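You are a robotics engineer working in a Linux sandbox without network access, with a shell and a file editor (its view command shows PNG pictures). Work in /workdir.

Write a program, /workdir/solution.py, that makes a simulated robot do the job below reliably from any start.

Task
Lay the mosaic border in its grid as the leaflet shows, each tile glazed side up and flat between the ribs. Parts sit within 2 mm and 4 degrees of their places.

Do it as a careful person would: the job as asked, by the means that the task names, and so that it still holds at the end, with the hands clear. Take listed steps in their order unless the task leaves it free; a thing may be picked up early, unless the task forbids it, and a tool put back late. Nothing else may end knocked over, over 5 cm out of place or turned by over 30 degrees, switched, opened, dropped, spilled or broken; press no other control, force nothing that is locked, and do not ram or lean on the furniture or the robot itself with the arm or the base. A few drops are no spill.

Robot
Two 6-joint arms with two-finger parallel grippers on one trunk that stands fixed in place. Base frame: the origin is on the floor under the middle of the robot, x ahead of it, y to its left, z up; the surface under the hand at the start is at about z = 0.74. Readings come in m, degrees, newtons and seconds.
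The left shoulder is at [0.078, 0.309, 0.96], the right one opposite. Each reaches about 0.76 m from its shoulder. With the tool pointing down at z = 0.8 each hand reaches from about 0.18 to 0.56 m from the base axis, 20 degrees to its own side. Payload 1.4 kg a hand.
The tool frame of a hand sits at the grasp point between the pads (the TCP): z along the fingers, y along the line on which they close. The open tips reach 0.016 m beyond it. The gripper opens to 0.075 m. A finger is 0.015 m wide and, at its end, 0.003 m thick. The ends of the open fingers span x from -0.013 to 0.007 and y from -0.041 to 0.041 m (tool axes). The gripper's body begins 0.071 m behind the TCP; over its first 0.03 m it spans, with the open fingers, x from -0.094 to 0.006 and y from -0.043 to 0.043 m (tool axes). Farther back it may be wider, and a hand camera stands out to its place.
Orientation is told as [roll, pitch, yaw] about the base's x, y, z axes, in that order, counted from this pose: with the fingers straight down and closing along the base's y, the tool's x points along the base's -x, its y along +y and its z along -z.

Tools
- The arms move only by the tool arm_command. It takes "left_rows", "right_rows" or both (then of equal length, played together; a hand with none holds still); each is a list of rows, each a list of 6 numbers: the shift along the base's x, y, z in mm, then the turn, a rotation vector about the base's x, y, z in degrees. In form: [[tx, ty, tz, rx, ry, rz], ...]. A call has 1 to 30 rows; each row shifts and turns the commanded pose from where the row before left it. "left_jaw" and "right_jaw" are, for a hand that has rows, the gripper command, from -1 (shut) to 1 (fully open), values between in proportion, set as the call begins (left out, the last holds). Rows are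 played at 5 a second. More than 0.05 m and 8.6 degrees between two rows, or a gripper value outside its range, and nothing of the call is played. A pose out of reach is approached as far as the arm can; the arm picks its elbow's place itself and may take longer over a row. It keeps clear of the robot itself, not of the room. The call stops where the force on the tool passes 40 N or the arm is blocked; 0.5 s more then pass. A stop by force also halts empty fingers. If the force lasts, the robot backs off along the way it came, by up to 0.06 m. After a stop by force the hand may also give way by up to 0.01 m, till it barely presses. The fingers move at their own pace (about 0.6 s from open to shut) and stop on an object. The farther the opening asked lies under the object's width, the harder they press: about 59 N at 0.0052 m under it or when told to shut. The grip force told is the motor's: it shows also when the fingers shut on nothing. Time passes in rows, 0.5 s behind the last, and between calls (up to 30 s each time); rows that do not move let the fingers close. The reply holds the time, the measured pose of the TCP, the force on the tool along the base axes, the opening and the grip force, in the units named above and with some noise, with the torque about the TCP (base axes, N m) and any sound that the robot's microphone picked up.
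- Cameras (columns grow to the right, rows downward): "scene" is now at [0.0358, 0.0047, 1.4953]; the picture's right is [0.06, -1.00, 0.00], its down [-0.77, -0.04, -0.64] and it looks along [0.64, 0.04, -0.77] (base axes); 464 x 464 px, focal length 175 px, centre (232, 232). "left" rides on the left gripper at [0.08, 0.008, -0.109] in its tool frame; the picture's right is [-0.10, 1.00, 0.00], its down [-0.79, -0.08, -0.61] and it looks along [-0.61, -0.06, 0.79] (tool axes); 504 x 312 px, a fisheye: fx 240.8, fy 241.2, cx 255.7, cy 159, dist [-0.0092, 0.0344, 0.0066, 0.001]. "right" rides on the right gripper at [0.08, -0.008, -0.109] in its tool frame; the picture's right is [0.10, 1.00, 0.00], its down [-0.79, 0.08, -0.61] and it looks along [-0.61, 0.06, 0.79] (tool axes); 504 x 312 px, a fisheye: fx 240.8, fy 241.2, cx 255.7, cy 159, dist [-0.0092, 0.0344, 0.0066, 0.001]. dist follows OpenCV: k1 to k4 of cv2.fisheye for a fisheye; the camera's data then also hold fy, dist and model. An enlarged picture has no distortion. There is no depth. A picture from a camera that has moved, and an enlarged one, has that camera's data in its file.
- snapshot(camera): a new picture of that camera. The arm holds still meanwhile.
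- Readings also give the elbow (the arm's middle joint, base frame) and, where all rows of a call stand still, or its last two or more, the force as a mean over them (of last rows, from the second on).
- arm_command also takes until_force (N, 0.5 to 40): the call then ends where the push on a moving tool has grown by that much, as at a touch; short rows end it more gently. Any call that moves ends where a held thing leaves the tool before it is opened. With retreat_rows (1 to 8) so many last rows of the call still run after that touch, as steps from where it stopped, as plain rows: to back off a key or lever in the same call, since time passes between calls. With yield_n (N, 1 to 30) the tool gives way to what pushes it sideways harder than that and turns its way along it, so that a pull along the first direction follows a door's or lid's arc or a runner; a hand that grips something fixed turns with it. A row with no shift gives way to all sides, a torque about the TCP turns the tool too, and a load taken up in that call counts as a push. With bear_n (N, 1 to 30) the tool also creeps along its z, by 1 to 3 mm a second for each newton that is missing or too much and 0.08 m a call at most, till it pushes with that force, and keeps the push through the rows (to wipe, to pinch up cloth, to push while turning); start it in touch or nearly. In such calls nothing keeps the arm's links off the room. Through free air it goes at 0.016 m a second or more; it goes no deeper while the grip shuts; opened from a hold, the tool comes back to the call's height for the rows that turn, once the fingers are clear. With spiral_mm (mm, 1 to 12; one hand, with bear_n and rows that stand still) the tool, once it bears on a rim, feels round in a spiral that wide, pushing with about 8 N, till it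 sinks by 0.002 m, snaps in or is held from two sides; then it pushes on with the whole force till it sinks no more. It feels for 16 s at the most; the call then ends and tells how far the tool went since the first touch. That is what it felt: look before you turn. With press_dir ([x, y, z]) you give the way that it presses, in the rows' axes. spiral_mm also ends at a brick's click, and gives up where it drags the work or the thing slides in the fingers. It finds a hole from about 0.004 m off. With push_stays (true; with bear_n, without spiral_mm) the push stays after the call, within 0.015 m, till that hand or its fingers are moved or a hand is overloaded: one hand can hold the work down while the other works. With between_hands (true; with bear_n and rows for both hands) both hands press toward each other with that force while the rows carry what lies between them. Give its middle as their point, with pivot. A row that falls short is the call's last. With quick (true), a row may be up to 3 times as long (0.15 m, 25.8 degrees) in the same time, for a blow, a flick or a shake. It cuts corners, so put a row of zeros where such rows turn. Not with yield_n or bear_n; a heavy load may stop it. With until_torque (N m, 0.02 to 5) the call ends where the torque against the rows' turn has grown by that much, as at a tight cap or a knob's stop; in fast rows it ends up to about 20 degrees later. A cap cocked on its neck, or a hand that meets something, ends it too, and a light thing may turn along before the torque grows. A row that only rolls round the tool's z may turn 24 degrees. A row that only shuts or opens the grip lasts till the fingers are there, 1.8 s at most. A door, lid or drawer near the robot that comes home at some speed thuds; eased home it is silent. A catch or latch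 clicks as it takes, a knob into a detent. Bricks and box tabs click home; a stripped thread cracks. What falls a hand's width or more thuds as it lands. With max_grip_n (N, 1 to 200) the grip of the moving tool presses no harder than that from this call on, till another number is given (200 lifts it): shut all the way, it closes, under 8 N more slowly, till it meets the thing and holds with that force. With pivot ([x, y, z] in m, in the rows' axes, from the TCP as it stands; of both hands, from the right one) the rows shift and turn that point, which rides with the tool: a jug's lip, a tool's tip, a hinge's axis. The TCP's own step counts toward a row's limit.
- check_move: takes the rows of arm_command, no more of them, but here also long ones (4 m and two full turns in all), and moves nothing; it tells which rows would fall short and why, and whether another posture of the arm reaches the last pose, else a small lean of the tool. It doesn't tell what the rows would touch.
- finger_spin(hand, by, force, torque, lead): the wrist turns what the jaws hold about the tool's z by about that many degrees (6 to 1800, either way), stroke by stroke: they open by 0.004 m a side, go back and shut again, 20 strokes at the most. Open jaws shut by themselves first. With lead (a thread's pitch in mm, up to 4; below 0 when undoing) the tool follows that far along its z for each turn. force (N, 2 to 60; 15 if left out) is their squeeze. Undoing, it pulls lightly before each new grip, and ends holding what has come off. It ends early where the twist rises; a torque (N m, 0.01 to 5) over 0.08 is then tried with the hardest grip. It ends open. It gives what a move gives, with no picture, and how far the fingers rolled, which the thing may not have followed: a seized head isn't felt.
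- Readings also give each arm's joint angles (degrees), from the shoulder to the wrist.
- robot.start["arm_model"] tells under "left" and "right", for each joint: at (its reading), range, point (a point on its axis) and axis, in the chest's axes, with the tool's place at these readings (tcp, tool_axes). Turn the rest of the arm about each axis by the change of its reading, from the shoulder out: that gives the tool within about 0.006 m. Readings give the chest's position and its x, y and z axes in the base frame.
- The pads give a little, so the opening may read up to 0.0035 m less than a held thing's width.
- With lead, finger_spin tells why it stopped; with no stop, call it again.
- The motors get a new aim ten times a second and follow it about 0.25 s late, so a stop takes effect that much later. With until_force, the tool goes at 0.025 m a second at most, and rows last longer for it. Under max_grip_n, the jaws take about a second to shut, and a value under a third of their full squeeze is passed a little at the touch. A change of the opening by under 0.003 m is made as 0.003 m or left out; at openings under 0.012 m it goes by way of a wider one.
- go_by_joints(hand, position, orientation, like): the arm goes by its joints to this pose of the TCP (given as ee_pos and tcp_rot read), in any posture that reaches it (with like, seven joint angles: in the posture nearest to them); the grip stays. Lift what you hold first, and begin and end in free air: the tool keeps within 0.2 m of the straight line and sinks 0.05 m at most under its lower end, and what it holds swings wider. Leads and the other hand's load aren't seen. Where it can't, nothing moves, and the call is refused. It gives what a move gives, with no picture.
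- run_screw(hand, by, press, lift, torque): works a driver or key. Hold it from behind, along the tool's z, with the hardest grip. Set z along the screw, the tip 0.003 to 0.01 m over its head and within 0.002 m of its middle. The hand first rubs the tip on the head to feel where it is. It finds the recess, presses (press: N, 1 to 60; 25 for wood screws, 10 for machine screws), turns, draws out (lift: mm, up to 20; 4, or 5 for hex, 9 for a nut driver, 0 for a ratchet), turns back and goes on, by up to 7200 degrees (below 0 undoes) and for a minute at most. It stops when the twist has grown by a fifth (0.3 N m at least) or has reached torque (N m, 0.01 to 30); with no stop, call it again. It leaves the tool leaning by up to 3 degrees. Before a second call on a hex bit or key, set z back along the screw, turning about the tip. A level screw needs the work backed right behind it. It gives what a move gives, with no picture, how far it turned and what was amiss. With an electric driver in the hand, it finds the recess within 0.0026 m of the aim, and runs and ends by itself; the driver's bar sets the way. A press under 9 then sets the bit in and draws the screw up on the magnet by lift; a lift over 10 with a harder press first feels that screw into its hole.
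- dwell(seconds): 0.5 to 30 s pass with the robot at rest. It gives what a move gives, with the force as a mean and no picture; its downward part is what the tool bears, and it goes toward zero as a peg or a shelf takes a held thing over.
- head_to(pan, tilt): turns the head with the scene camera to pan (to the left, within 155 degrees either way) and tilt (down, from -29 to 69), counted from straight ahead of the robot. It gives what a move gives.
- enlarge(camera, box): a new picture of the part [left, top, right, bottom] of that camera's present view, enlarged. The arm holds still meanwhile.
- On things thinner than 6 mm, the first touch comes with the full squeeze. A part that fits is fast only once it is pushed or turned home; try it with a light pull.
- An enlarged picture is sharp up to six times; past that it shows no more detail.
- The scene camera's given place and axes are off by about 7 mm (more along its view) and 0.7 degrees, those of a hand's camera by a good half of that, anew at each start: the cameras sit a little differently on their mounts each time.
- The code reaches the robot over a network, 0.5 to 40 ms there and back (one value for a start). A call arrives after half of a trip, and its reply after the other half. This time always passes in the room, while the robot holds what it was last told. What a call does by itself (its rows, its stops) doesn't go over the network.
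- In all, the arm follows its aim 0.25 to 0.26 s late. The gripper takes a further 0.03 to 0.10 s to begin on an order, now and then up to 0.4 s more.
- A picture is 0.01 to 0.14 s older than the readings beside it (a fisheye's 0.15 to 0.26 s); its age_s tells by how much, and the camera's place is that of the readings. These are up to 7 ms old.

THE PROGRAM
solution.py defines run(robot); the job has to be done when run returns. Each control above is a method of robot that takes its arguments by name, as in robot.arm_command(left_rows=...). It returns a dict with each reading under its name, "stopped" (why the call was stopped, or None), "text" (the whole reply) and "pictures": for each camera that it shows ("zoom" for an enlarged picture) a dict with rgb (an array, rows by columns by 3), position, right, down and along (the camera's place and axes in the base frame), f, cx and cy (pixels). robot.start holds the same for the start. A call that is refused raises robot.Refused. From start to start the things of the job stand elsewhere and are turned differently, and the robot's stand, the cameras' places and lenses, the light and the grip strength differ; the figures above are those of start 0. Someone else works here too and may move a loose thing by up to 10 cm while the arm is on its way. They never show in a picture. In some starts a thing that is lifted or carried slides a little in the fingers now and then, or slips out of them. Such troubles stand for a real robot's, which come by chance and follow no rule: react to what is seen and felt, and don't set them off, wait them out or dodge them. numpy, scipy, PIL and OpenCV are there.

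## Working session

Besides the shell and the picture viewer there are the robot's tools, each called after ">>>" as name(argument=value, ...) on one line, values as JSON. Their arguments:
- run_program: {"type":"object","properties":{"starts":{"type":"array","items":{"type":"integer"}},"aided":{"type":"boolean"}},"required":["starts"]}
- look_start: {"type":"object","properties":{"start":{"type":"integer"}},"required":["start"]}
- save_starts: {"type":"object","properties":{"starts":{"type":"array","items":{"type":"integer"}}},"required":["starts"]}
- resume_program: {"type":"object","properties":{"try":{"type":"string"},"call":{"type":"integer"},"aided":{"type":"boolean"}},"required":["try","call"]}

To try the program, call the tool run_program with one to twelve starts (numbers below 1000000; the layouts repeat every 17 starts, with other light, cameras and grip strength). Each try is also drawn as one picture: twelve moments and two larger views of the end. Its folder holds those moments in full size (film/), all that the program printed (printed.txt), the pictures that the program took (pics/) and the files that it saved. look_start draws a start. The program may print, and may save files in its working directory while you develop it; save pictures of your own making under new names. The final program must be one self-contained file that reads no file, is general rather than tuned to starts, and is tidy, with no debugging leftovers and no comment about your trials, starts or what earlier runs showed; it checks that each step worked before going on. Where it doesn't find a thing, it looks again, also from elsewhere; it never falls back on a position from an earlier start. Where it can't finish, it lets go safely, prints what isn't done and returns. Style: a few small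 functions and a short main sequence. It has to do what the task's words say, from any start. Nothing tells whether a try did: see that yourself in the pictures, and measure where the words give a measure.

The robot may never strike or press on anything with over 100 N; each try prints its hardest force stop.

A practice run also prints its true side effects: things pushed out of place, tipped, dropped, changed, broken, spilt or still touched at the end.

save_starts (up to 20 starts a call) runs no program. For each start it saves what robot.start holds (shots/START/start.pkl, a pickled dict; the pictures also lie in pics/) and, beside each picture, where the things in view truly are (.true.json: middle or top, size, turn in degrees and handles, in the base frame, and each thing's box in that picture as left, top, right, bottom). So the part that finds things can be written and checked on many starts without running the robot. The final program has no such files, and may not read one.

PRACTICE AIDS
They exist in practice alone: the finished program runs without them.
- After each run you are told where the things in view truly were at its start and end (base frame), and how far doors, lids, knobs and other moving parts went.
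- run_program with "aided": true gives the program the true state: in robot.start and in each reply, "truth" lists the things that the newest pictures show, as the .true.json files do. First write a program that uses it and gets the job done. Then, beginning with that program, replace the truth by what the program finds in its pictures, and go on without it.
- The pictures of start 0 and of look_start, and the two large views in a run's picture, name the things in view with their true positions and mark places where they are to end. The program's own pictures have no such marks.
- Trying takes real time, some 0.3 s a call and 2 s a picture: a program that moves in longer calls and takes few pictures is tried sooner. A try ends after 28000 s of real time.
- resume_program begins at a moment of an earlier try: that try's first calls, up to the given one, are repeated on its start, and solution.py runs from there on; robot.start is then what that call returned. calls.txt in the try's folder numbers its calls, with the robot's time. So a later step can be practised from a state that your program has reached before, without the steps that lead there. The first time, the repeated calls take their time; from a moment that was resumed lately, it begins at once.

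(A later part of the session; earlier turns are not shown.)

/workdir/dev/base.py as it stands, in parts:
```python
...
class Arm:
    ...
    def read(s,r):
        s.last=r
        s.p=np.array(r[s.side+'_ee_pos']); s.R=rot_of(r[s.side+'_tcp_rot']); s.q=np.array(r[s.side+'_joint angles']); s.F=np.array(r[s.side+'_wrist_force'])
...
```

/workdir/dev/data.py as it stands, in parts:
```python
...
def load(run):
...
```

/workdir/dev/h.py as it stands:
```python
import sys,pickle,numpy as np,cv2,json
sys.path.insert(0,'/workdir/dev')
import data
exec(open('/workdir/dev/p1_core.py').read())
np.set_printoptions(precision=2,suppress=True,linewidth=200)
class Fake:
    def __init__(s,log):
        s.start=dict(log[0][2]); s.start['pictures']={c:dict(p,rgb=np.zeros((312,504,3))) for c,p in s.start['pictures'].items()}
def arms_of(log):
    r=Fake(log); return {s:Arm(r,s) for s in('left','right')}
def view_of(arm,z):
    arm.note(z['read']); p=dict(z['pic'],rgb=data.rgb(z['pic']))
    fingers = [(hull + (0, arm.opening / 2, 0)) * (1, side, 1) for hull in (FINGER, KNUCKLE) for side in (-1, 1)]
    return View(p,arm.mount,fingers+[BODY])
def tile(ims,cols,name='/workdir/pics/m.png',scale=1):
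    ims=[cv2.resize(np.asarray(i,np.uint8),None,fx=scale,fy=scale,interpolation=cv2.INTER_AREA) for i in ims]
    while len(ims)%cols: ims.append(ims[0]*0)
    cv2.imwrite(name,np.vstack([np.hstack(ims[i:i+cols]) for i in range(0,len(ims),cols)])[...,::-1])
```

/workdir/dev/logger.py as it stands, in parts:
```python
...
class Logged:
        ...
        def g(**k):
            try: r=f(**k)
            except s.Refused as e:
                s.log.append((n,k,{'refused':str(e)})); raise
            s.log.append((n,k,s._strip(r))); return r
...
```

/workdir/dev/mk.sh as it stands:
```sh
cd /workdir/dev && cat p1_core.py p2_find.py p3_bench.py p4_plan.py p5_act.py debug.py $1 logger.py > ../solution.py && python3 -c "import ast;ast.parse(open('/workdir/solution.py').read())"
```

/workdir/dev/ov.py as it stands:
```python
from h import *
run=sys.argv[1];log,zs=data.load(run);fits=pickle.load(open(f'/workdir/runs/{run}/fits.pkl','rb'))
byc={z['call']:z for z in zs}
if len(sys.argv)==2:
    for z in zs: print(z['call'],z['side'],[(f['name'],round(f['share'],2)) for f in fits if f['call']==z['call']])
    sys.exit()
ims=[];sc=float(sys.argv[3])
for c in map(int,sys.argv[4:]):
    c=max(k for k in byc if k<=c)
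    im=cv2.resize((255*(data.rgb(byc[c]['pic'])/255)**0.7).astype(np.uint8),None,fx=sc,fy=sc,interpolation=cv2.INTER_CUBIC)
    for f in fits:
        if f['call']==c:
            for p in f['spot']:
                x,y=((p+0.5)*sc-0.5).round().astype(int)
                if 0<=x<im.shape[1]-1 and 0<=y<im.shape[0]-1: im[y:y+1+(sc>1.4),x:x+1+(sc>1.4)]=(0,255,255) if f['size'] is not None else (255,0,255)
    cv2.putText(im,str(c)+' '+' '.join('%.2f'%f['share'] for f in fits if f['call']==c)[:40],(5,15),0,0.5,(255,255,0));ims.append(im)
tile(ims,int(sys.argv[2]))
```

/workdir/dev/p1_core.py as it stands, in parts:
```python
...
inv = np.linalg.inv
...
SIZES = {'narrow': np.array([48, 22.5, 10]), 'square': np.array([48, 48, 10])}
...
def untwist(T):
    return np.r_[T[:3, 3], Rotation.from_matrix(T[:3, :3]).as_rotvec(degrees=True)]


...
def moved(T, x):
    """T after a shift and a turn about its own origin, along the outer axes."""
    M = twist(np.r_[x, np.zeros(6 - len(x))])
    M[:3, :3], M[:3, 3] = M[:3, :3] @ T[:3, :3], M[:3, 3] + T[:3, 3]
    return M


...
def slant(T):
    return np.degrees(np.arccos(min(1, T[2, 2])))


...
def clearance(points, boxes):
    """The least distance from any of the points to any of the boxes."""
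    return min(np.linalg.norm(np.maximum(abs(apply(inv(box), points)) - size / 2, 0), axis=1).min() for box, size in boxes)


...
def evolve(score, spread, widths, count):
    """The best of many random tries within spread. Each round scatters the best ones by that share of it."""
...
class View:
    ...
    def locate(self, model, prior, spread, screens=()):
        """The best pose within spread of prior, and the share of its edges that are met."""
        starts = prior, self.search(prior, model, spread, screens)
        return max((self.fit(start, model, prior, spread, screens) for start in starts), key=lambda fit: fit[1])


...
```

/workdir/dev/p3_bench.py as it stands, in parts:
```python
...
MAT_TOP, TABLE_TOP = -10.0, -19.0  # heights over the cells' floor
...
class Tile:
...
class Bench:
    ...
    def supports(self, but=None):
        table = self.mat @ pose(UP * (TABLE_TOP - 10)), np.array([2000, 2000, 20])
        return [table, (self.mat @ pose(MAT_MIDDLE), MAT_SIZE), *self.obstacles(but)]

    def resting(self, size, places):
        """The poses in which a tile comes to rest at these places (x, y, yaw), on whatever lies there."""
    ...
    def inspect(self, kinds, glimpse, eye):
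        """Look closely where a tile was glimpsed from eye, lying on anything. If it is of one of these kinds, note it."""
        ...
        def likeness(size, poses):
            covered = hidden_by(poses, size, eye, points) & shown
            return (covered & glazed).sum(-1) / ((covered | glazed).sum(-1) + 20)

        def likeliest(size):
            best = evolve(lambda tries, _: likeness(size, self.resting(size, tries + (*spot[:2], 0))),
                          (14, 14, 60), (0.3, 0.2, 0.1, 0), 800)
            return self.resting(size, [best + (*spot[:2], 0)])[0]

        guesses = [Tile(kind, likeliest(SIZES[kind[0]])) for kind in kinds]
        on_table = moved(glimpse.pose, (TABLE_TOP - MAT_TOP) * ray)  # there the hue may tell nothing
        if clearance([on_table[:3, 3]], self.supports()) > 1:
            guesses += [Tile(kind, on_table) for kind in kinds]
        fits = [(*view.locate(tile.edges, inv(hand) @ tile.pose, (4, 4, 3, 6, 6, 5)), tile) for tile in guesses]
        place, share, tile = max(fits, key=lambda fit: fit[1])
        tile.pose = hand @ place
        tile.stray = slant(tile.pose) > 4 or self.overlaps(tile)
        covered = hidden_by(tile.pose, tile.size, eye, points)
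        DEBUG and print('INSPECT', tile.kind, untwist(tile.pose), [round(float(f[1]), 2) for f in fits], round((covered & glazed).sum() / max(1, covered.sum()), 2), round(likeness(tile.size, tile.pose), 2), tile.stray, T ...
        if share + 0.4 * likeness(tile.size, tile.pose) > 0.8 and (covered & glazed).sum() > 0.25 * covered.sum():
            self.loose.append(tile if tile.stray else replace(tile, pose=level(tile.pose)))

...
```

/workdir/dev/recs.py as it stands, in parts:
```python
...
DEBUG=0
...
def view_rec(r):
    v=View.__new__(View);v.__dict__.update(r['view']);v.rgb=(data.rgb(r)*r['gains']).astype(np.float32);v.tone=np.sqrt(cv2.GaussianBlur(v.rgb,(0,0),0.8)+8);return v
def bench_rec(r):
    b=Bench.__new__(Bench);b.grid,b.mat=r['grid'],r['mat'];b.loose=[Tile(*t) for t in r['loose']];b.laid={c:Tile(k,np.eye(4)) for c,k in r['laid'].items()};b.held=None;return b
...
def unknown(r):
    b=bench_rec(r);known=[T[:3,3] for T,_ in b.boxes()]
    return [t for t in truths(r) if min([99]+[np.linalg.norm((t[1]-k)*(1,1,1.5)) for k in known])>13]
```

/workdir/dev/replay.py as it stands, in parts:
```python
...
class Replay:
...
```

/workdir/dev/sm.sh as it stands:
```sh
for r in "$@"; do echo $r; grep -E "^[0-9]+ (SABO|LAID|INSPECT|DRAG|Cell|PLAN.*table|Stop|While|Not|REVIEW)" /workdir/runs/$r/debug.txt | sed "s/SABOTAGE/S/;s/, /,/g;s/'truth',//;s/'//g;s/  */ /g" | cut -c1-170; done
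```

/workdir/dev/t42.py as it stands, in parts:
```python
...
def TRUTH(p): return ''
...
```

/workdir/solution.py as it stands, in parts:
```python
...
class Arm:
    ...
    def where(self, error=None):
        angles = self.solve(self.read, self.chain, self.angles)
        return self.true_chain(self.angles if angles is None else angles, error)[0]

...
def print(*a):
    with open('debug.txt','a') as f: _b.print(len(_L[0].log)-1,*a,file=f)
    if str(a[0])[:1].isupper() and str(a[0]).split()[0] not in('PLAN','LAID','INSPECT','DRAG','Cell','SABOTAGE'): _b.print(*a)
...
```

```bash
cd /workdir/dev; grep -h TILES /workdir/runs/031_start315/debug.txt;  grep "scan.*black\|glimpse.*black" /workdir/runs/031_start315/debug.txt | head -5; echo;  grep "scan.*black\|glimpse.*black" /workdir/runs/032_start315/debug.txt | head; bash sm.sh 032_start315 | head -70
```

```text
48 TILES 15 Counter()
39    scan ('narrow', 'black') [585.97  72.26 753.97   2.39] 0.5 0.78
46    scan ('square', 'black') [ 486.3  -228.12  751.74   -3.6 ] 0.65 0.95
431    glimpse ('square', 'black') [490.06 -22.37  -3.05] 0.44 1.0
477    glimpse ('square', 'black') [492.97 -27.19  -3.05] 0.36 0.0
477    glimpse ('narrow', 'black') [394.1   34.16  50.95] 0.28 0.5306122448979592

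39    scan ('narrow', 'black') [586.66  71.76 753.5    0.27] 0.51 0.6
44    scan ('narrow', 'black') [ 498.51 -230.66  753.12   86.33] 0.29 0.58
46    scan ('square', 'black') [ 487.12 -227.6   751.38   -3.51] 0.64 0.95
66    glimpse ('square', 'black') [ 488.58 -228.37   -2.9 ] 0.57 0.0
74    glimpse ('square', 'black') [ 486.58 -228.27   -2.9 ] 0.66 0.0
82    glimpse ('square', 'black') [ 487.58 -228.32   -2.9 ] 0.61 0.0
84    glimpse ('square', 'black') [ 485.58 -228.22   -2.9 ] 0.7 0.0
104    glimpse ('narrow', 'black') [581.65  67.3   -2.9 ] 0.35 0.8775510204081632
265    glimpse ('narrow', 'black') [588.02  72.35  -2.9 ] 0.32 0.0
291    glimpse ('narrow', 'black') [585.82  71.01   3.1 ] 0.46 0.0
032_start315
107 INSPECT (narrow,black) [586.74 70.15 753.49 0.32 -0.23 0.21] [0.97] 0.98 0.87 False ([0.587,0.08,0.754],-87.0,0)
111 Cell 1: a tile is not where it was
118 INSPECT (square,yellow) [454.49 282.6 753.4 0.34 0.81 -5. ] [0.98] 0.97 0.9 False ([0.446,0.285,0.754],-92.0,0)
132 S drop 0 0.63 ([0.473,0.253,0.762],-95.0,19)
132 Cell 1: dropped
140 INSPECT (square,yellow) [479.44 250.66 763.58 -20.14 1.11 -7.41] [0.72] 0.94 0.89 True ([0.473,0.253,0.762],-95.0,19)
140 PLAN 0 (square,yellow) table left [473.26 251.12 762.61 -20.44 -3.63 -6.56] -1.0
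177 LAID 0 (0,0) 0.95 0.63 ([0.489,0.208,0.764],-90.0,0)
193 S drop 1 0.77 ([0.474,0.217,0.774],-84.0,0)
193 Cell 2: dropped
201 INSPECT (narrow,red) [478.67 214.47 775.42 -0.61 1.19 2.69] [0.83] 0.89 0.8 True ([0.474,0.217,0.774],-84.0,0)
201 PLAN 1 (narrow,red) table left [472.65 214.15 771.55 -0.47 -5.01 2.72] -4.0
242 LAID 1 (0,0) 0.94 0.94 ([0.489,0.169,0.764],-90.0,0)
257 S drop 2 1 ([0.488,0.131,0.764],-90.0,0)
257 Cell 3: dropped
265 INSPECT (square,green) [489.04 126.96 765.02 0.61 0.35 87.34] [0.98] 0.89 0.83 True ([0.488,0.131,0.764],-90.0,0)
268 LAID 2 (0,0) 0.95 0.55 ([0.488,0.131,0.764],-90.0,0)
283 S drop 3 0.26 ([0.507,0.257,0.759],85.0,32)
283 Cell 4: dropped
291 INSPECT (narrow,brown) [517.22 252.98 758.52 0.24 0.41 -7.7 ] [0.74] 0.84 0.75 False ([0.507,0.257,0.759],85.0,32)
291 PLAN 3 (narrow,brown) table left [516.4 246.89 753.52 3.59 -4.11 82.25] -5.0
295 Cell 4: a tile is not where it was
303 INSPECT (narrow,brown) [513.1 253.56 758.39 0.6 -1.52 -7.96] [0.82] 0.82 0.71 False ([0.507,0.257,0.759],85.0,32)
303 PLAN 3 (narrow,brown) table left [512.24 247.47 753.39 3.58 -4.11 81.99] -5.0
307 Cell 4: a tile is not where it was
315 INSPECT (narrow,brown) [516.73 252.88 758.62 -0.13 -0.63 -7.88] [0.77] 0.84 0.74 False ([0.507,0.257,0.759],85.0,32)
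315 PLAN 3 (narrow,brown) table left [515.89 246.79 753.62 3.58 -4.11 82.06] -5.0
319 Cell 4: a tile is not where it was
327 INSPECT (narrow,brown) [510.23 253.72 762.61 3.66 10.7 -6.99] [0.79] 0.82 0.69 True ([0.507,0.257,0.759],85.0,32)
327 PLAN 3 (narrow,brown) table left [508.66 247.42 758.34 12.55 3.79 82.47] -4.0
331 Cell 4: a tile is not where it was
339 INSPECT (narrow,brown) [517.04 254.64 753.42 -2.22 3.19 -7.41] [0.48] 0.85 0.7 False ([0.507,0.257,0.759],85.0,32)
341 INSPECT (narrow,brown) [624.76 410.24 748.92 3.31 -8.82 78.82] [0.14,0.24] 0.46 0.09 True ([0.606,0.393,0.754],155.0,0)
345 INSPECT (narrow,brown) [518.57 254.46 750.53 -8.89 0.91 -7.47] [0.71] 0.85 0.7 True ([0.507,0.257,0.759],85.0,32)
345 PLAN 3 (narrow,brown) table left [517.97 249.92 751.24 3.86 -3.87 82.42] 0.0
349 Cell 4: a tile is not where it was
357 INSPECT (narrow,brown) [516.36 253.02 758.34 0.54 0.5 -7.98] [0.71] 0.86 0.76 False ([0.507,0.257,0.759],85.0,32)
357 PLAN 3 (narrow,brown) table left [515.5 246.93 753.34 3.58 -4.12 81.96] -5.0
361 Cell 4: a tile is not where it was
369 INSPECT (narrow,brown) [516.57 252.87 758.47 -0.89 -0.49 -8. ] [0.75] 0.85 0.75 False ([0.507,0.257,0.759],85.0,32)
369 PLAN 3 (narrow,brown) table left [515.71 246.78 753.47 3.58 -4.12 81.94] -5.0
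373 Cell 4: a tile is not where it was
381 INSPECT (narrow,brown) [518.73 253.28 755.15 -0.66 0.86 -3.39] [0.46] 0.89 0.77 False ([0.507,0.257,0.759],85.0,32)
383 INSPECT (narrow,brown) [625.44 421.89 746.93 1.19 1.68 87.5 ] [0.14,0.15] 0.73 0.14 True ([0.606,0.393,0.754],155.0,0)
387 INSPECT (narrow,brown) [512.04 254.3 765. -0.53 12.99 -5.17] [0.57] 0.85 0.74 True ([0.507,0.257,0.759],85.0,32)
387 PLAN 3 (narrow,brown) table left [507.99 254.66 764.91 -1.33 -4.94 -5.02] -1.0
391 Cell 4: a tile is not where it was
399 INSPECT (narrow,brown) [516.71 253.28 754.54 -2.15 0.36 -7.68] [0.48] 0.83 0.7 False ([0.507,0.257,0.759],85.0,32)
403 INSPECT (narrow,brown) [519.03 253.6 749.75 -9.83 1.07 -7.72] [0.76] 0.85 0.69 True ([0.507,0.257,0.759],85.0,32)
403 PLAN 3 (narrow,brown) table left [518.47 249.4 751.5 3.91 -3.82 82.15] 1.0
407 Cell 4: a tile is not where it was
415 INSPECT (narrow,brown) [516.46 254.17 753.68 0.51 0.72 -1.63] [0.45] 0.85 0.73 False ([0.507,0.257,0.759],85.0,32)
417 INSPECT (narrow,brown) [628.89 422.75 746.93 -0.05 -1.57 -9.17] [0.12,0.25] 0.99 0.18 False ([0.606,0.393,0.754],155.0,0)
421 INSPECT (narrow,brown) [517.6 254.56 752.08 -5.7 2.54 -6.23] [0.63] 0.84 0.69 True ([0.507,0.257,0.759],85.0,32)
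421 PLAN 3 (narrow,brown) table left [517.06 249.46 752.61 5.46 -2.45 83.49] 0.0
425 Cell 4: a tile is not where it was
433 INSPECT (narrow,brown) [517.89 252.67 758.5 0.67 2.98 -7.83] [0.73] 0.84 0.74 True ([0.507,0.257,0.759],85.0,32)
433 PLAN 3 (narrow,brown) table left [516.83 246.56 754.46 6.06 -1.95 81.97] -4.0
439 Cell 4: a tile is not where it was
447 INSPECT (narrow,brown) [519.52 253.49 754.15 -0.68 2.77 -2.07] [0.52] 0.92 0.8 False ([0.507,0.257,0.759],85.0,32)
447 PLAN 3 (narrow,brown) table left [519.3 247.34 749.15 3.84 -3.98 87.89] -5.0
451 Cell 4: a tile is not where it was
459 INSPECT (narrow,brown) [519.34 253.2 754.65 -1.04 1.5 -3.19] [0.51] 0.9 0.79 False ([0.507,0.257,0.759],85.0,32)
459 PLAN 3 (narrow,brown) table left [519. 247.06 749.65 3.79 -4. 86.76] -5.0
463 Cell 4: a tile is not where it was
471 INSPECT (narrow,brown) [516.72 252.99 755.03 -0.92 0.89 -3.76] [0.46] 0.89 0.76 False ([0.507,0.257,0.759],85.0,32)
473 INSPECT (narrow,brown) [630.72 419.47 745.44 -0.68 0.4 -2.96] [0.12,0.22] 0.94 0.15 True ([0.606,0.393,0.754],155.0,0)
477 INSPECT (narrow,brown) [519.02 254.56 749.71 -9.55 0.22 -7.78] [0.77] 0.86 0.7 True ([0.507,0.257,0.759],85.0,32)
477 PLAN 3 (narrow,brown) table left [518.42 250.3 751.45 3.24 -4.42 82.2 ] 1.0
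```

```bash
cd /workdir/dev; awk '$1>283 && $1<310' /workdir/runs/032_start315/debug.txt | grep -v glimpse | cut -c1-200; python3 ov.py 032_start315 3 1.0 289 291 295 327 242 39
```

```text
291 INSPECT ('narrow', 'brown') [517.22 252.98 758.52   0.24   0.41  -7.7 ] [0.74] 0.84 0.75 False ('truth', [0.507, 0.257, 0.759], 85.0, 32)
291 PLAN 3 ('narrow', 'brown') table left [516.4  246.89 753.52   3.59  -4.11  82.25] -5.0
295    tile [-2.1  -4.17 -3.24 -0.11 -0.01 -0.29] 0.53 tips 28.2 brown
295 Cell 4: a tile is not where it was
303 INSPECT ('narrow', 'brown') [513.1  253.56 758.39   0.6   -1.52  -7.96] [0.82] 0.82 0.71 False ('truth', [0.507, 0.257, 0.759], 85.0, 32)
303 PLAN 3 ('narrow', 'brown') table left [512.24 247.47 753.39   3.58  -4.11  81.99] -5.0
307    tile [ 1.9  -4.31 -3.15 -0.11 -0.01  0.03] 0.55 tips 27.9 brown
307 Cell 4: a tile is not where it was
```

View /workdir/pics/m.png

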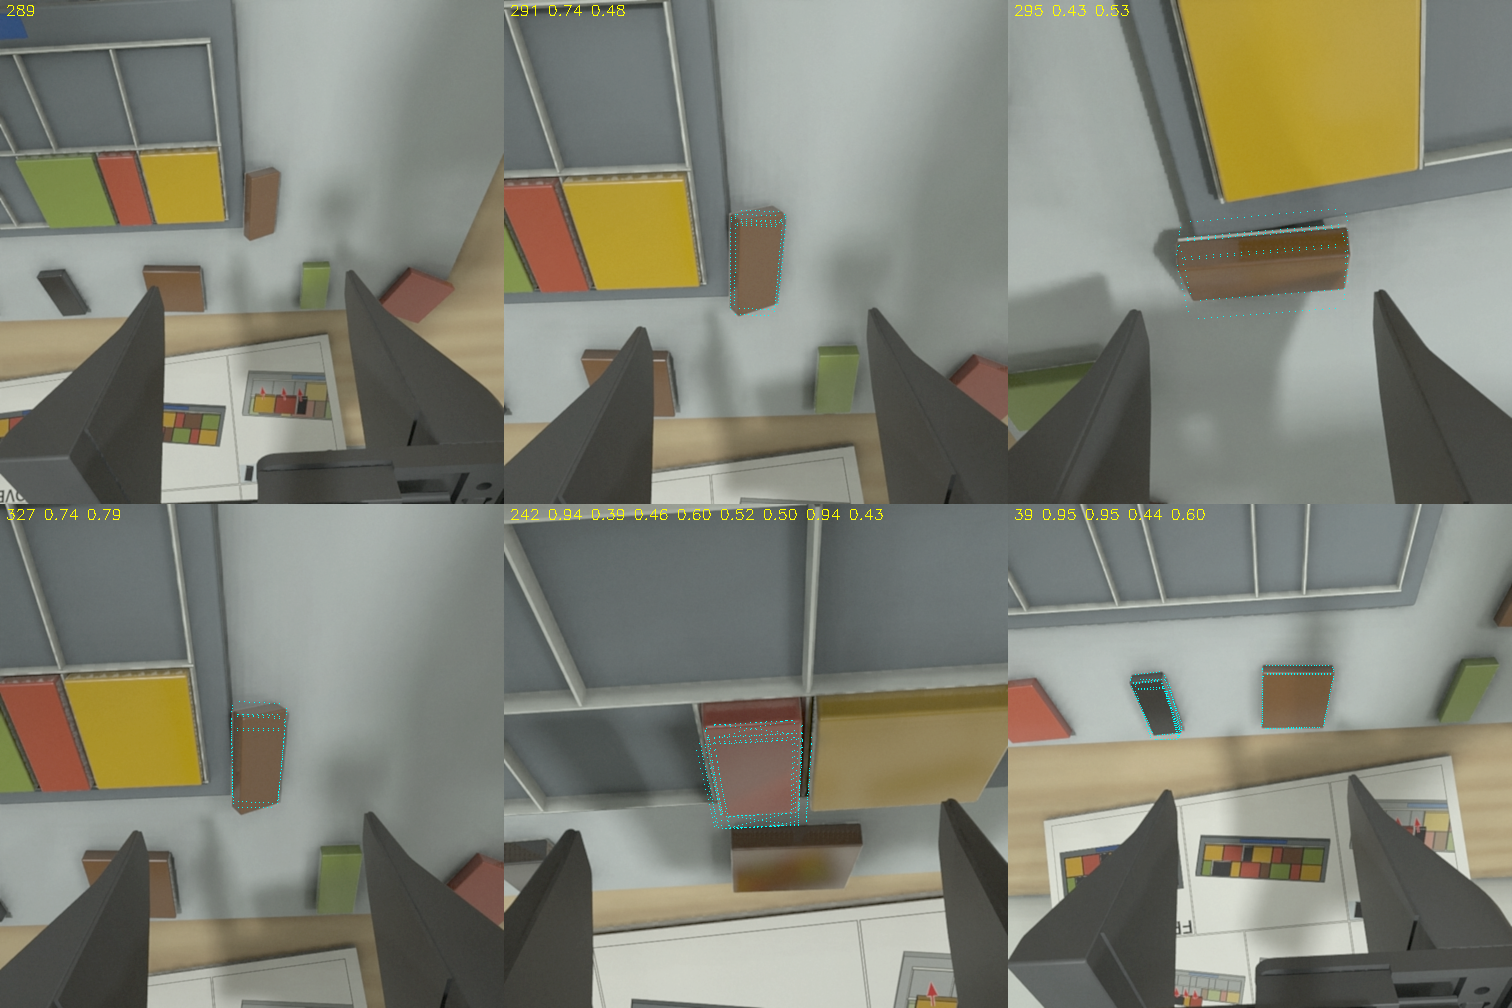

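```bash
cd /workdir/dev; cat replay.py; grep -l "inspect" t*.py; sed -n 325,345p p1_core.py
```

```text
"""replay a run's own solution on its log, recording the views given to tile_guesses"""
import sys,os,pickle,numpy as np,cv2
cv2.setNumThreads(1)
sys.path.insert(0,'/workdir/dev');import data
class Done(BaseException): pass
class Replay:
    class Refused(Exception): pass
    def __init__(s,run,upto=10**9):
        s.log,zs=data.load(run);s.z={z['call']:z for z in zs};s.i=0;s.upto=upto
        s.start=dict(s.log[0][2]); s.start['pictures']={c:dict(p,rgb=np.zeros((312,504,3))) for c,p in s.start['pictures'].items()}
    def __getattr__(s,n):
        def g(**k):
            s.i+=1
            if s.i>=min(len(s.log),s.upto): raise Done
            name,kw,r=s.log[s.i]
            assert name==n,(s.i,name,n)
            r=dict(r)
            if n=='enlarge': r['pictures']={'zoom':dict(s.z[s.i]['pic'],rgb=data.rgb(s.z[s.i]['pic']))}
            return r
        return g
if __name__=='__main__':
    for run in sys.argv[1:]:
        os.makedirs('/tmp/rp'+run,exist_ok=True);os.chdir('/tmp/rp'+run)
        lines=[l for l in open(f'/workdir/runs/{run}/debug.txt') if ' scan ' in l]
        upto=int(os.environ.get("UPTO",int(lines[-1].split()[0])+1))
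        ns={};exec(open(f'/workdir/runs/{run}/solution.py').read(),ns)
        R=Replay(run,upto);rec=[];tg=ns['tile_guesses']
        def spy(view,plane,step=2):
            f=sys._getframe(1);b=f.f_locals['self']
            tr=next((l[2]['truth'] for l in R.log[R.i::-1] if l[2].get('truth')),None)
            rec.append(dict(call=R.i,view={k:v for k,v in view.__dict__.items() if k!='tone'},plane=plane,hand=f.f_locals['hand'],grid=b.grid,truth=R.log[R.i][2].get('truth'),start=R.log[0][2]['truth'],laid=len(b.laid)))
            return tg(view,plane,step)
        ns['tile_guesses']=spy
        try: ns['_run'].__call__(ns['_L'].append(ns['Logged'](R)) or ns['_L'][0])
        except Done: pass
        pickle.dump(rec,open(f'/tmp/scans_{run}.pkl','wb'));print(run,len(rec),upto,flush=True)
t41.py
t42.py
t43.py
            if len(rows) < 12:
                return T, 0.0
            reach = max(2, round(reach * self.scale(T, rows[:, :3])))
            offset, clarity = self.find_edges(rows, spot, normal, reach)
            found = spot + normal * offset[:, None]
            for soft in (0.6 * reach, 0.4 * reach, 0.3 * reach):
                nudged = T @ twist(np.r_[np.zeros((1, 6)), np.eye(6) * 0.01])
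                miss = ((self.pixels(nudged, rows[:, :3]) - found) * normal).sum(2)
                slope, miss = (miss[1:] - miss[0]) * 100, miss[0]
                weight = 0.5 * rows[:, 9] * clarity / (1 + (miss / max(soft, 0.8)) ** 2) ** 2
                information = (slope * weight) @ slope.T + stiffness
                T = T @ twist(-np.linalg.solve(information, slope @ (weight * miss) + stiffness @ untwist(inv(prior) @ T)))
        return T, np.average(clarity * (abs(miss) < 1.3), weights=rows[:, 9])

    def locate(self, model, prior, spread, screens=()):
        """The best pose within spread of prior, and the share of its edges that are met."""
        starts = prior, self.search(prior, model, spread, screens)
        return max((self.fit(start, model, prior, spread, screens) for start in starts), key=lambda fit: fit[1])


# ---------------------------------------------------------------- arms
```

```bash
cd /workdir/dev; cat t41.py; echo ------; cat t42.py; echo -----; cat t43.py; ls /tmp/*.pkl | head -50; grep -c INSPECT /workdir/runs/*/debug.txt | grep -v ":0"
```

```text
from recs import *
import time
NAMES=[*GLAZES,'black',None]
def classes(rgb):
    r,g,b=np.moveaxis(rgb,-1,0);hue=np.degrees(np.arctan2(g-b,r-b))
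    k=abs(hue[...,None]-list(GLAZES.values())).argmin(-1)
    return np.where(b>0.66*rgb.max(-1),np.where(g<0.7*PLATE_GREY,4,5),k)
def hits(boxes,size,eye,rays):
    I=inv(boxes);e=(I[:,:3,:3]@eye+I[:,:3,3])[:,None].astype(np.float32);d=(rays@I[:,:3,:3].swapaxes(1,2)).astype(np.float32)+1e-9
    a,b=(-size.astype(np.float32)/2-e)/d,(size.astype(np.float32)/2-e)/d
    return np.minimum(a,b).max(2)<np.maximum(a,b).min(2)
def heights(b,P):
    h=np.full(P.shape[:-1],b.mat[2,3]+MAT_TOP)
    for box,size in b.obstacles():
        q=apply(inv(box),P.reshape(-1,3)).reshape(P.shape);inside=(abs(q[...,:2])<size[:2]/2+1.5).all(-1)
        h=np.where(inside,np.maximum(h,box[2,3]+size[2]/2),h)
    return h
def resting(b,size,xyz):
    flat=twist(np.c_[xyz[:,:2],np.zeros((len(xyz),3)),xyz[:,2]])
    feet=np.array([(x,y,0) for x in np.linspace(-.5,.5,9) for y in np.linspace(-.5,.5,7)])*size
    h=heights(b,apply(flat,feet*0.93)).astype(np.float32)
    S=np.array([(x,y,0) for x in np.linspace(-.6,.6,13) for y in np.linspace(-.6,.6,13)])
    c=(h[:,None]-(S@feet.T).astype(np.float32)).max(2);k=c.argmin(1);s=np.degrees(np.arcsin(S[k]))
    return flat@twist(np.c_[np.zeros((len(k),2)),c.min(1)+5,s[:,1],-s[:,0],np.zeros(len(k))])
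def find(b,v,hand,kind,spot,mode):
    size=SIZES[kind[0]];eye=apply(hand,v.eye);rng=np.random.default_rng(0)
    z=unit(spot-eye);x=unit(np.cross(z,UP));y=np.cross(z,x)
    rays=np.array([spot-eye+i*x+j*y for i in np.arange(-45,46,3) for j in np.arange(-45,46,3) if i*i+j*j<46**2])
    px=v.pixels(inv(hand),eye+rays);mine=classes(v.at(cv2.GaussianBlur(v.rgb,(0,0),1),px))==NAMES.index(kind[1]);care=v.at(v.free,px)>0
    for t,(box,sz) in zip([*b.loose,*b.laid.values()],b.boxes()):
        if t.kind[1]==kind[1]: care&=~hits(box[None],sz+5,eye,rays)[0]
    rays,mine=rays[care],mine[care]
    if mode=='P':
        X=np.c_[spot[:2]+rng.normal(size=(800,2))*14,rng.uniform(-90,90,800)];sp=np.array([5,5,12])
        make=lambda X:resting(b,size,X)
    else:
        sp=np.array([14,14,7,16,16,50]);X=rng.normal(size=(800,6))*sp;sp=sp/2.5
        make=lambda X:pose(spot)@twist(X*(1,1,1,0,0,1))@twist(X*(0,0,0,1,1,0))
    for k in (1,.6,.3,0):
        T=make(X);H=hits(T,size,eye,rays);sc=(H&mine).sum(1)/((H|mine).sum(1)+20)
        o=np.argsort(-sc)[:40];best=X[o]
        if k: X=best[rng.integers(40,size=800)]+rng.normal(size=X.shape)*sp*k;X[:40]=best
    return T[o[0]],sc[o[0]],(H[o[0]]&mine).sum()/(H[o[0]].sum()+1)
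if __name__=='__main__':
  for run in sys.argv[1:]:
    n=0
    for r in recs(run):
        if r['who']!='inspect': continue
        b=bench_rec(r);U=[u for u in unknown(r) if np.linalg.norm(u[1]-r['spot'])<35]
        if not U: continue
        n+=1
        if n>10 and n%6: continue
        v=view_rec(r);u=U[0]
        for kind in b.missing(KINDS):
            if kind[0]!=u[0]: continue
            out=f"{run} {r['call']} {kind[1]:6} tilt {u[3]:2} "
            for mode in 'PF':
                t0=time.time();T,sc,ins=find(b,v,r['hand'],kind,r['spot'],mode);t=Tile(kind,T)
                P,sh=v.locate(t.edges,inv(r['hand'])@T,(4,4,3,6,6,5));P=r['hand']@P
                out+=f"| {mode} iou {sc:.2f} in {ins:.2f} {(T[:3,3]-u[1]).round()} {slant(T):.0f} -> {sh:.2f} {(P[:3,3]-u[1]).round()} {slant(P):.0f} y{(heading(P)-u[2]+45)%90-45:.0f} "
            print(out,flush=True)
------
from recs import *
import time
def TRUTH(p): return ''
DEBUG=1;_p=print;said=[]
def print(*a): said.append(a)
import recs as RM;RM.DEBUG=1;RM.print=print;RM.TRUTH=TRUTH
recs=RM.recs
class A:
    def __init__(s,h): s.where=lambda:h
for run in sys.argv[1:]:
    R=recs(run);n=0;seen={}
    for i,r in enumerate(R):
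        if r['who']!='inspect': continue
        b=bench_rec(r);U=[u for u in unknown(r) if np.linalg.norm(u[1]-r['spot'])<40]
        key=tuple((r['spot'][:2]/25).round());seen[key]=seen.get(key,0)+1
        if seen[key]>3: continue
        v=view_rec(r);s=next(q for q in R[i::-1] if q['who']=='scan');eye=apply(s['hand'],s['view']['eye'])
        ray=(eye-r['spot'])/(eye[2]-r['spot'][2]);g=pose(r['spot']-5*ray)
        for kind in b.missing(KINDS):
            b=bench_rec(r);b.look_at=lambda *a:(A(r['hand']),v);k=len(b.loose);t0=time.time()
            b.inspect(kind,g,eye);a=said[-1]
            _p(run,r['call'],*kind,a[3],a[4],a[5],'ACCEPT' if len(b.loose)>k else '',[(u[0],(a[2][:3]-u[1]).round(),u[3]) for u in U],round(time.time()-t0,1),flush=True)
-----
from recs import *
import recs as RM
recs=RM.recs;_p=print;said=[]
RM.DEBUG=1;RM.print=lambda *a:said.append(a);RM.TRUTH=lambda p:''
class A:
    def __init__(s,h): s.where=lambda:h
for run in sys.argv[1:]:
    R=recs(run);seen={};n=m=0
    for i,r in enumerate(R):
        if r['who']!='scan' or r['by']!='search': continue
        key=(*r['spot'][:2].round(),round(heading(r['hand'])/30));seen[key]=seen.get(key,0)+1
        if seen[key]>1: continue
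        v=view_rec(r);b=bench_rec(r);b.look_at=lambda *a,**k:(A(r['hand']),v);n+=1
        for t,_,hand in list(b.scan(apply(inv(b.mat),r['spot'])[:2])):
            _,shows=b.unexplained(v,hand,t.kind[1],apply(t.pose,patch(t.size)))
            if shows.sum()<=12: continue
            m+=1;U=[u for u in unknown(r) if np.linalg.norm(u[1]-t.pose[:3,3])<45]
            for shape in SIZES:
                k=len(b.loose);b.inspect((shape,t.kind[1]),t.pose,apply(hand,v.eye));a=said[-1]
                if len(b.loose)>k: b.loose.pop();_p(run,r['call'],shape,t.kind,round(t.clarity,2),apply(inv(b.grid),a[2][:3]).round(),a[3],a[4],[(u[0],(a[2][:3]-u[1]).round(),u[3]) for u in U],flush=True)
    _p(run,'views',n,'inspections',m)
/tmp/rec_018_start16.pkl
/tmp/rec_019_start10.pkl
/tmp/rec_019_start3.pkl
/tmp/rec_021_start5.pkl
/tmp/rec_022_start4.pkl
/tmp/rec_022_start7.pkl
/tmp/rim.pkl
/tmp/scans_016_start2.pkl
/tmp/scans_016_start6.pkl
/tmp/scans_017_start1.pkl
/tmp/scans_017_start11.pkl
/tmp/scans_017_start14.pkl
/tmp/scans_017_start16.pkl
/tmp/scans_017_start4.pkl
/tmp/scans_017_start6.pkl
/tmp/sight.pkl
/tmp/v_a.pkl
/tmp/v_b.pkl
/tmp/v_c.pkl
/workdir/runs/018_start16/debug.txt:3
/workdir/runs/019_start10/debug.txt:3
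/workdir/runs/020_start9/debug.txt:1
/workdir/runs/021_start5/debug.txt:8
/workdir/runs/022_start4/debug.txt:58
/workdir/runs/022_start7/debug.txt:54
/workdir/runs/023_start4/debug.txt:12
/workdir/runs/023_start7/debug.txt:11
/workdir/runs/025_start200/debug.txt:9
/workdir/runs/025_start201/debug.txt:19
/workdir/runs/025_start202/debug.txt:12
/workdir/runs/025_start204/debug.txt:1
/workdir/runs/025_start205/debug.txt:2
/workdir/runs/026_start201/debug.txt:5
/workdir/runs/026_start202/debug.txt:1
/workdir/runs/026_start206/debug.txt:1
/workdir/runs/027_start207/debug.txt:4
/workdir/runs/027_start208/debug.txt:3
/workdir/runs/027_start212/debug.txt:2
/workdir/runs/027_start213/debug.txt:1
/workdir/runs/027_start214/debug.txt:1
/workdir/runs/027_start215/debug.txt:2
/workdir/runs/028_start300/debug.txt:3
/workdir/runs/028_start301/debug.txt:1
/workdir/runs/028_start302/debug.txt:3
/workdir/runs/028_start303/debug.txt:6
/workdir/runs/029_start303/debug.txt:1
/workdir/runs/029_start307/debug.txt:2
/workdir/runs/029_start309/debug.txt:2
/workdir/runs/029_start310/debug.txt:1
/workdir/runs/030_start312/debug.txt:11
/workdir/runs/030_start313/debug.txt:144
/workdir/runs/030_start314/debug.txt:8
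/workdir/runs/030_start315/debug.txt:32
/workdir/runs/031_start315/debug.txt:23
/workdir/runs/031_start316/debug.txt:12
/workdir/runs/031_start317/debug.txt:61
/workdir/runs/031_start318/debug.txt:13
/workdir/runs/031_start319/debug.txt:14
/workdir/runs/031_start320/debug.txt:44
/workdir/runs/032_start315/debug.txt:29
/workdir/runs/032_start321/debug.txt:19
```

```bash
cd /workdir/dev; cat rec.py recs.py; grep -h -B0 "SABOTAGE drop" /workdir/runs/03[012]*/debug.txt | wc -l; for r in /workdir/runs/02[5-9]*/debug.txt; do grep -H -A6 "left the tool" $r | grep INSPECT | head -1 | cut -c15-220; done
```

```text
"""fast replay (fits from the log): record the bench's state at each view of a search or inspection"""
from replay import *
import copy
for run in sys.argv[1:]:
    os.makedirs('/tmp/rp'+run,exist_ok=True);os.chdir('/tmp/rp'+run)
    ns={};exec(open(f'/workdir/runs/{run}/solution.py').read(),ns)
    fits=iter(pickle.load(open(f'/workdir/runs/{run}/fits.pkl','rb')))
    def fit(self,*a,**k):
        f=next(fits);assert f['call']==R.i,(f['call'],R.i);return f['T'],f['share'],np.eye(6)
    ns['View'].fit=fit;ns['View'].search=lambda s,T,*a,**k:T
    R=Replay(run);rec=[];la=ns['Bench'].look_at
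    def look_at(b,spot,*a,**k):
        arm,view=la(b,spot,*a,**k);who=sys._getframe(1).f_code.co_name
        if arm and who in('scan','inspect','review'):
            rec.append(dict(run=run,call=R.i,who=who,by=sys._getframe(2).f_code.co_name,spot=spot,hand=arm.where(),file=R.z[R.i]['pic']['file'],gains=arm.gains,side=arm.side,
              view={k:v for k,v in view.__dict__.items() if k not in('tone','rgb')},grid=b.grid,mat=b.mat,
              loose=[(t.kind,t.pose) for t in b.loose],laid={c:t.kind for c,t in b.laid.items()},truth=R.log[R.i][2].get('truth')))
        return arm,view
    ns['Bench'].look_at=look_at
    try: ns['_run'].__call__(ns['_L'].append(ns['Logged'](R)) or ns['_L'][0])
    except Done: pass
    except Exception as e: print('ERR',repr(e))
    pickle.dump(rec,open(f'/tmp/rec_{run}.pkl','wb'));print(run,len(rec),R.i,flush=True)
from h import *
import glob
for p in('p2_find','p3_bench','p4_plan'): exec(open(f'/workdir/dev/{p}.py').read())
DEBUG=0
KINDS=[(s,{'y':'yellow','r':'red','g':'green','b':'brown','k':'black'}[c]) for (s,_),c in zip(CELLS,'yrgbrykggbrykry')]
def recs(run): return pickle.load(open(f'/tmp/rec_{run}.pkl','rb'))
def view_rec(r):
    v=View.__new__(View);v.__dict__.update(r['view']);v.rgb=(data.rgb(r)*r['gains']).astype(np.float32);v.tone=np.sqrt(cv2.GaussianBlur(v.rgb,(0,0),0.8)+8);return v
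def bench_rec(r):
    b=Bench.__new__(Bench);b.grid,b.mat=r['grid'],r['mat'];b.loose=[Tile(*t) for t in r['loose']];b.laid={c:Tile(k,np.eye(4)) for c,k in r['laid'].items()};b.held=None;return b
def truths(r):
    """true tiles in my frame: shape, centre, yaw, tilt"""
    g=[q for q in r['truth'] if 'grid' in q['name']]
    if not g: return []
    G=pose(np.r_[np.multiply(g[0]['centre'][:2],1000),759],g[0]['yaw']%180-90)@pose((3.4,0,0));M=r['grid']@inv(G)
    return [(q['name'].split()[0],apply(M,np.multiply(q['centre'],1000)),q['yaw']+heading(M),q['tilt']) for q in r['truth'] if 'tile' in q['name']]
def unknown(r):
    b=bench_rec(r);known=[T[:3,3] for T,_ in b.boxes()]
    return [t for t in truths(r) if min([99]+[np.linalg.norm((t[1]-k)*(1,1,1.5)) for k in known])>13]
183
025_start205/debug.txt-68 INSPECT ('square', 'yellow') [431.67 201.3  753.09   0.06   0.19  83.3 ] [0.68] 0.97 False ('truth', [0.434, 0.186, 0.754], 174.0, 0)
026_start206/debug.txt-171 INSPECT ('square', 'red') [492.15 -53.4  767.9   -4.46   5.42 -87.58] [0.76] 0.98 True ('truth', [0.485, -0.046, 0.766], -88.0, 6)
027_start207/debug.txt-333 INSPECT ('square', 'green') [ 558.85 -212.41  752.52   -0.56    0.65  -93.04] [0.9] 0.88 False ('truth', [0.586, -0.223, 0.754], -90.0, 0)
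029_start307/debug.txt-304 INSPECT ('square', 'black') [ 448.27  -94.84  770.91    2.78   11.39 -176.32] [0.97] 0.67 True ('truth', [0.452, -0.113, 0.771], -86.0, 8)
029_start309/debug.txt-198 INSPECT ('square', 'red') [590.76 398.51 753.69   0.39   1.06  -5.73] [0.95] 0.94 False ('truth', [0.586, 0.386, 0.754], -93.0, 0)
```

```bash
cd /workdir/dev; cat > rec2.py <<'E'
"""fast replay: record each inspection"""
from replay import *
import copy
for run in sys.argv[1:]:
    os.makedirs('/tmp/rp'+run,exist_ok=True);os.chdir('/tmp/rp'+run)
    ns={};exec(open(f'/workdir/runs/{run}/solution.py').read(),ns)
    fits=iter(pickle.load(open(f'/workdir/runs/{run}/fits.pkl','rb')))
    def fit(self,*a,**k):
        f=next(fits);assert f['call']==R.i,(f['call'],R.i);return f['T'],f['share']
    ns['View'].fit=fit;ns['View'].search=lambda s,T,*a,**k:T
    R=Replay(run);rec=[];la=ns['Bench'].look_at;seen={}
    def look_at(b,spot,*a,**k):
        arm,view=la(b,spot,*a,**k);fr=sys._getframe(1);who=fr.f_code.co_name
        if arm and who=='inspect':
            L=fr.f_locals
            rec.append(dict(run=run,call=R.i,who=who,spot=spot,hand=arm.where(),file=R.z[R.i]['pic']['file'],gains=arm.gains,side=arm.side,kinds=L['kinds'],glimpse=(L['glimpse'].kind,L['glimpse'].pose),eye=L['eye'],
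              view={k:v for k,v in view.__dict__.items() if k not in('tone','rgb')},grid=b.grid,mat=b.mat,
              loose=[(t.kind,t.pose) for t in b.loose],laid={c:t.kind for c,t in b.laid.items()},truth=R.log[R.i][2].get('truth')))
        return arm,view
    ns['Bench'].look_at=look_at
    try: ns['_run'].__call__(ns['_L'].append(ns['Logged'](R)) or ns['_L'][0])
    except Done: pass
    except Exception as e: print('ERR',repr(e))
    pickle.dump(rec,open(f'/tmp/ins_{run}.pkl','wb'));print(run,len(rec),R.i,flush=True)
E
ls /workdir/runs | grep -E "^03[012]" | xargs -P2 -n1 timeout 1500 python3 rec2.py 2>&1 | grep -v "LEAFLET\|TILES\|Stopped\|Not done\|The border"
```

```text
Still running in the background as job /tmp/bash_jobs.1000/541d291c22e0 (pid 9941).
```

```bash
ls -la /tmp/ins_*; ps aux | grep rec2 | head; cat /tmp/bash_jobs.1000/541d291c22e0/stdout
```

```text
-rw-r--r-- 1 agent agent  2834379 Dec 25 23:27 /tmp/ins_030_start312.pkl
-rw-r--r-- 1 agent agent 37069405 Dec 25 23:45 /tmp/ins_030_start313.pkl
-rw-r--r-- 1 agent agent  2062078 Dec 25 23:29 /tmp/ins_030_start314.pkl
-rw-r--r-- 1 agent agent  8240281 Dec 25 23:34 /tmp/ins_030_start315.pkl
-rw-r--r-- 1 agent agent  5922988 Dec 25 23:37 /tmp/ins_031_start315.pkl
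-rw-r--r-- 1 agent agent  3091612 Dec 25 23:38 /tmp/ins_031_start316.pkl
-rw-r--r-- 1 agent agent  3348997 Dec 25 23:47 /tmp/ins_031_start318.pkl
agent     9946  0.0  0.0   3528  2412 ?        S    23:26   0:00 xargs -P2 -n1 timeout 1500 python3 rec2.py
agent    10021  0.0  0.0   7696  3268 ?        S    23:38   0:00 timeout 1500 python3 rec2.py 031_start317
agent    10193  0.0  0.0   7696  3252 ?        S    23:47   0:00 timeout 1500 python3 rec2.py 031_start319
agent    10206  0.0  0.0   4320  2640 ?        S    23:48   0:00 grep rec2
```

```bash
cd /workdir/dev; python3 - <<'E'
s=open('p3_bench.py').read()
a=s[s.index("        def likeliest(size):"):s.index("        tile.stray = slant(tile.pose) > 4")]
b='''        def likeliest(size, aslant):
            def score(tries, _):
                poses = self.resting(size, tries + (*spot[:2], 0))
                return likeness(size, poses) - ((poses[:, 2, 2] < 0.98) != aslant)

            return self.resting(size, [evolve(score, (14, 14, 60), (0.3, 0.2, 0.1, 0), 800) + (*spot[:2], 0)])[0]

        def fitted(tile):
            place, share = view.locate(tile.edges, inv(hand) @ tile.pose, (4, 4, 3, 6, 6, 5))
            return Tile(tile.kind, hand @ place, share + 0.4 * likeness(tile.size, hand @ place))

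        guesses = [Tile(kind, likeliest(SIZES[kind[0]], aslant)) for kind in kinds for aslant in (False, True)]
        on_table = moved(glimpse.pose, (TABLE_TOP - MAT_TOP) * ray)  # there the hue may tell nothing
        if clearance([on_table[:3, 3]], self.supports()) > 1:
            guesses += [Tile(kind, on_table) for kind in kinds]
        fits = list(map(fitted, guesses))
        tile = max(fits, key=lambda tile: tile.clarity)
'''
s=s.replace(a,b)
a=s[s.index("        DEBUG and print('INSPECT'"):s.index("            self.loose.append(tile if tile.stray")]
b='''        DEBUG and print('INSPECT', tile.kind, untwist(tile.pose), [round(float(f.clarity), 2) for f in fits], round((covered & glazed).sum() / max(1, covered.sum()), 2), round(likeness(tile.size, tile.pose), 2), tile.stray, TRUTH(tile.pose))
        if tile.clarity > 0.8 and (covered & glazed).sum() > 0.25 * covered.sum():
'''
s=s.replace(a,b)
open('p3_bench.py','w').write(s)
E
cat > t79.py <<'E'
import os;os.environ['OMP_NUM_THREADS']=os.environ['OPENBLAS_NUM_THREADS']='1'
from recs import *
import recs as RM,time
cv2.setNumThreads(1)
_p=print;said=[];RM.DEBUG=1;RM.print=lambda *a:said.append((a,dict(sys._getframe(1).f_locals)));RM.TRUTH=lambda p:''
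class A:
    def __init__(s,h): s.where=lambda:h
out=[]
for run in sys.argv[2:]:
    seen={}
    for r in pickle.load(open(f'/tmp/ins_{run}.pkl','rb')):
        U=[u for u in unknown(r) if np.linalg.norm(u[1]-r['spot'])<45]
        key=(r['glimpse'][0][1],*(r['spot'][:2]/40).round());seen[key]=seen.get(key,0)+1
        if seen[key]>(3 if U else 1): continue
        v=view_rec(r);b=bench_rec(r);b.look_at=lambda *a:(A(r['hand']),v);k=len(b.loose);t0=time.time()
        b.inspect(r['kinds'],Tile(*r['glimpse']),r['eye']);a,L=said.pop()
        fits=[(f.kind,f.pose,f.clarity,L['likeness'](f.size,f.pose),g.pose) for f,g in zip(L['fits'],L['guesses'])]
        out.append(dict(run=run,call=r['call'],fits=fits,U=U,ok=len(b.loose)>k))
        _p(run,r['call'],*a[1],'ACC' if len(b.loose)>k else '   ',[(round(float(f[2]),2),round(slant(f[1]))) for f in fits],[(u[0],(a[2][:3]-u[1]).round(),u[3]) for u in U],round(time.time()-t0,1),flush=True)
pickle.dump(out,open(sys.argv[1],'wb'))
E
sleep 400; ls /tmp/ins_*
```

```text
/tmp/ins_030_start312.pkl
/tmp/ins_030_start313.pkl
/tmp/ins_030_start314.pkl
/tmp/ins_030_start315.pkl
/tmp/ins_031_start315.pkl
/tmp/ins_031_start316.pkl
/tmp/ins_031_start317.pkl
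/tmp/ins_031_start318.pkl
/tmp/ins_031_start319.pkl
/tmp/ins_032_start315.pkl
/tmp/ins_032_start321.pkl
```

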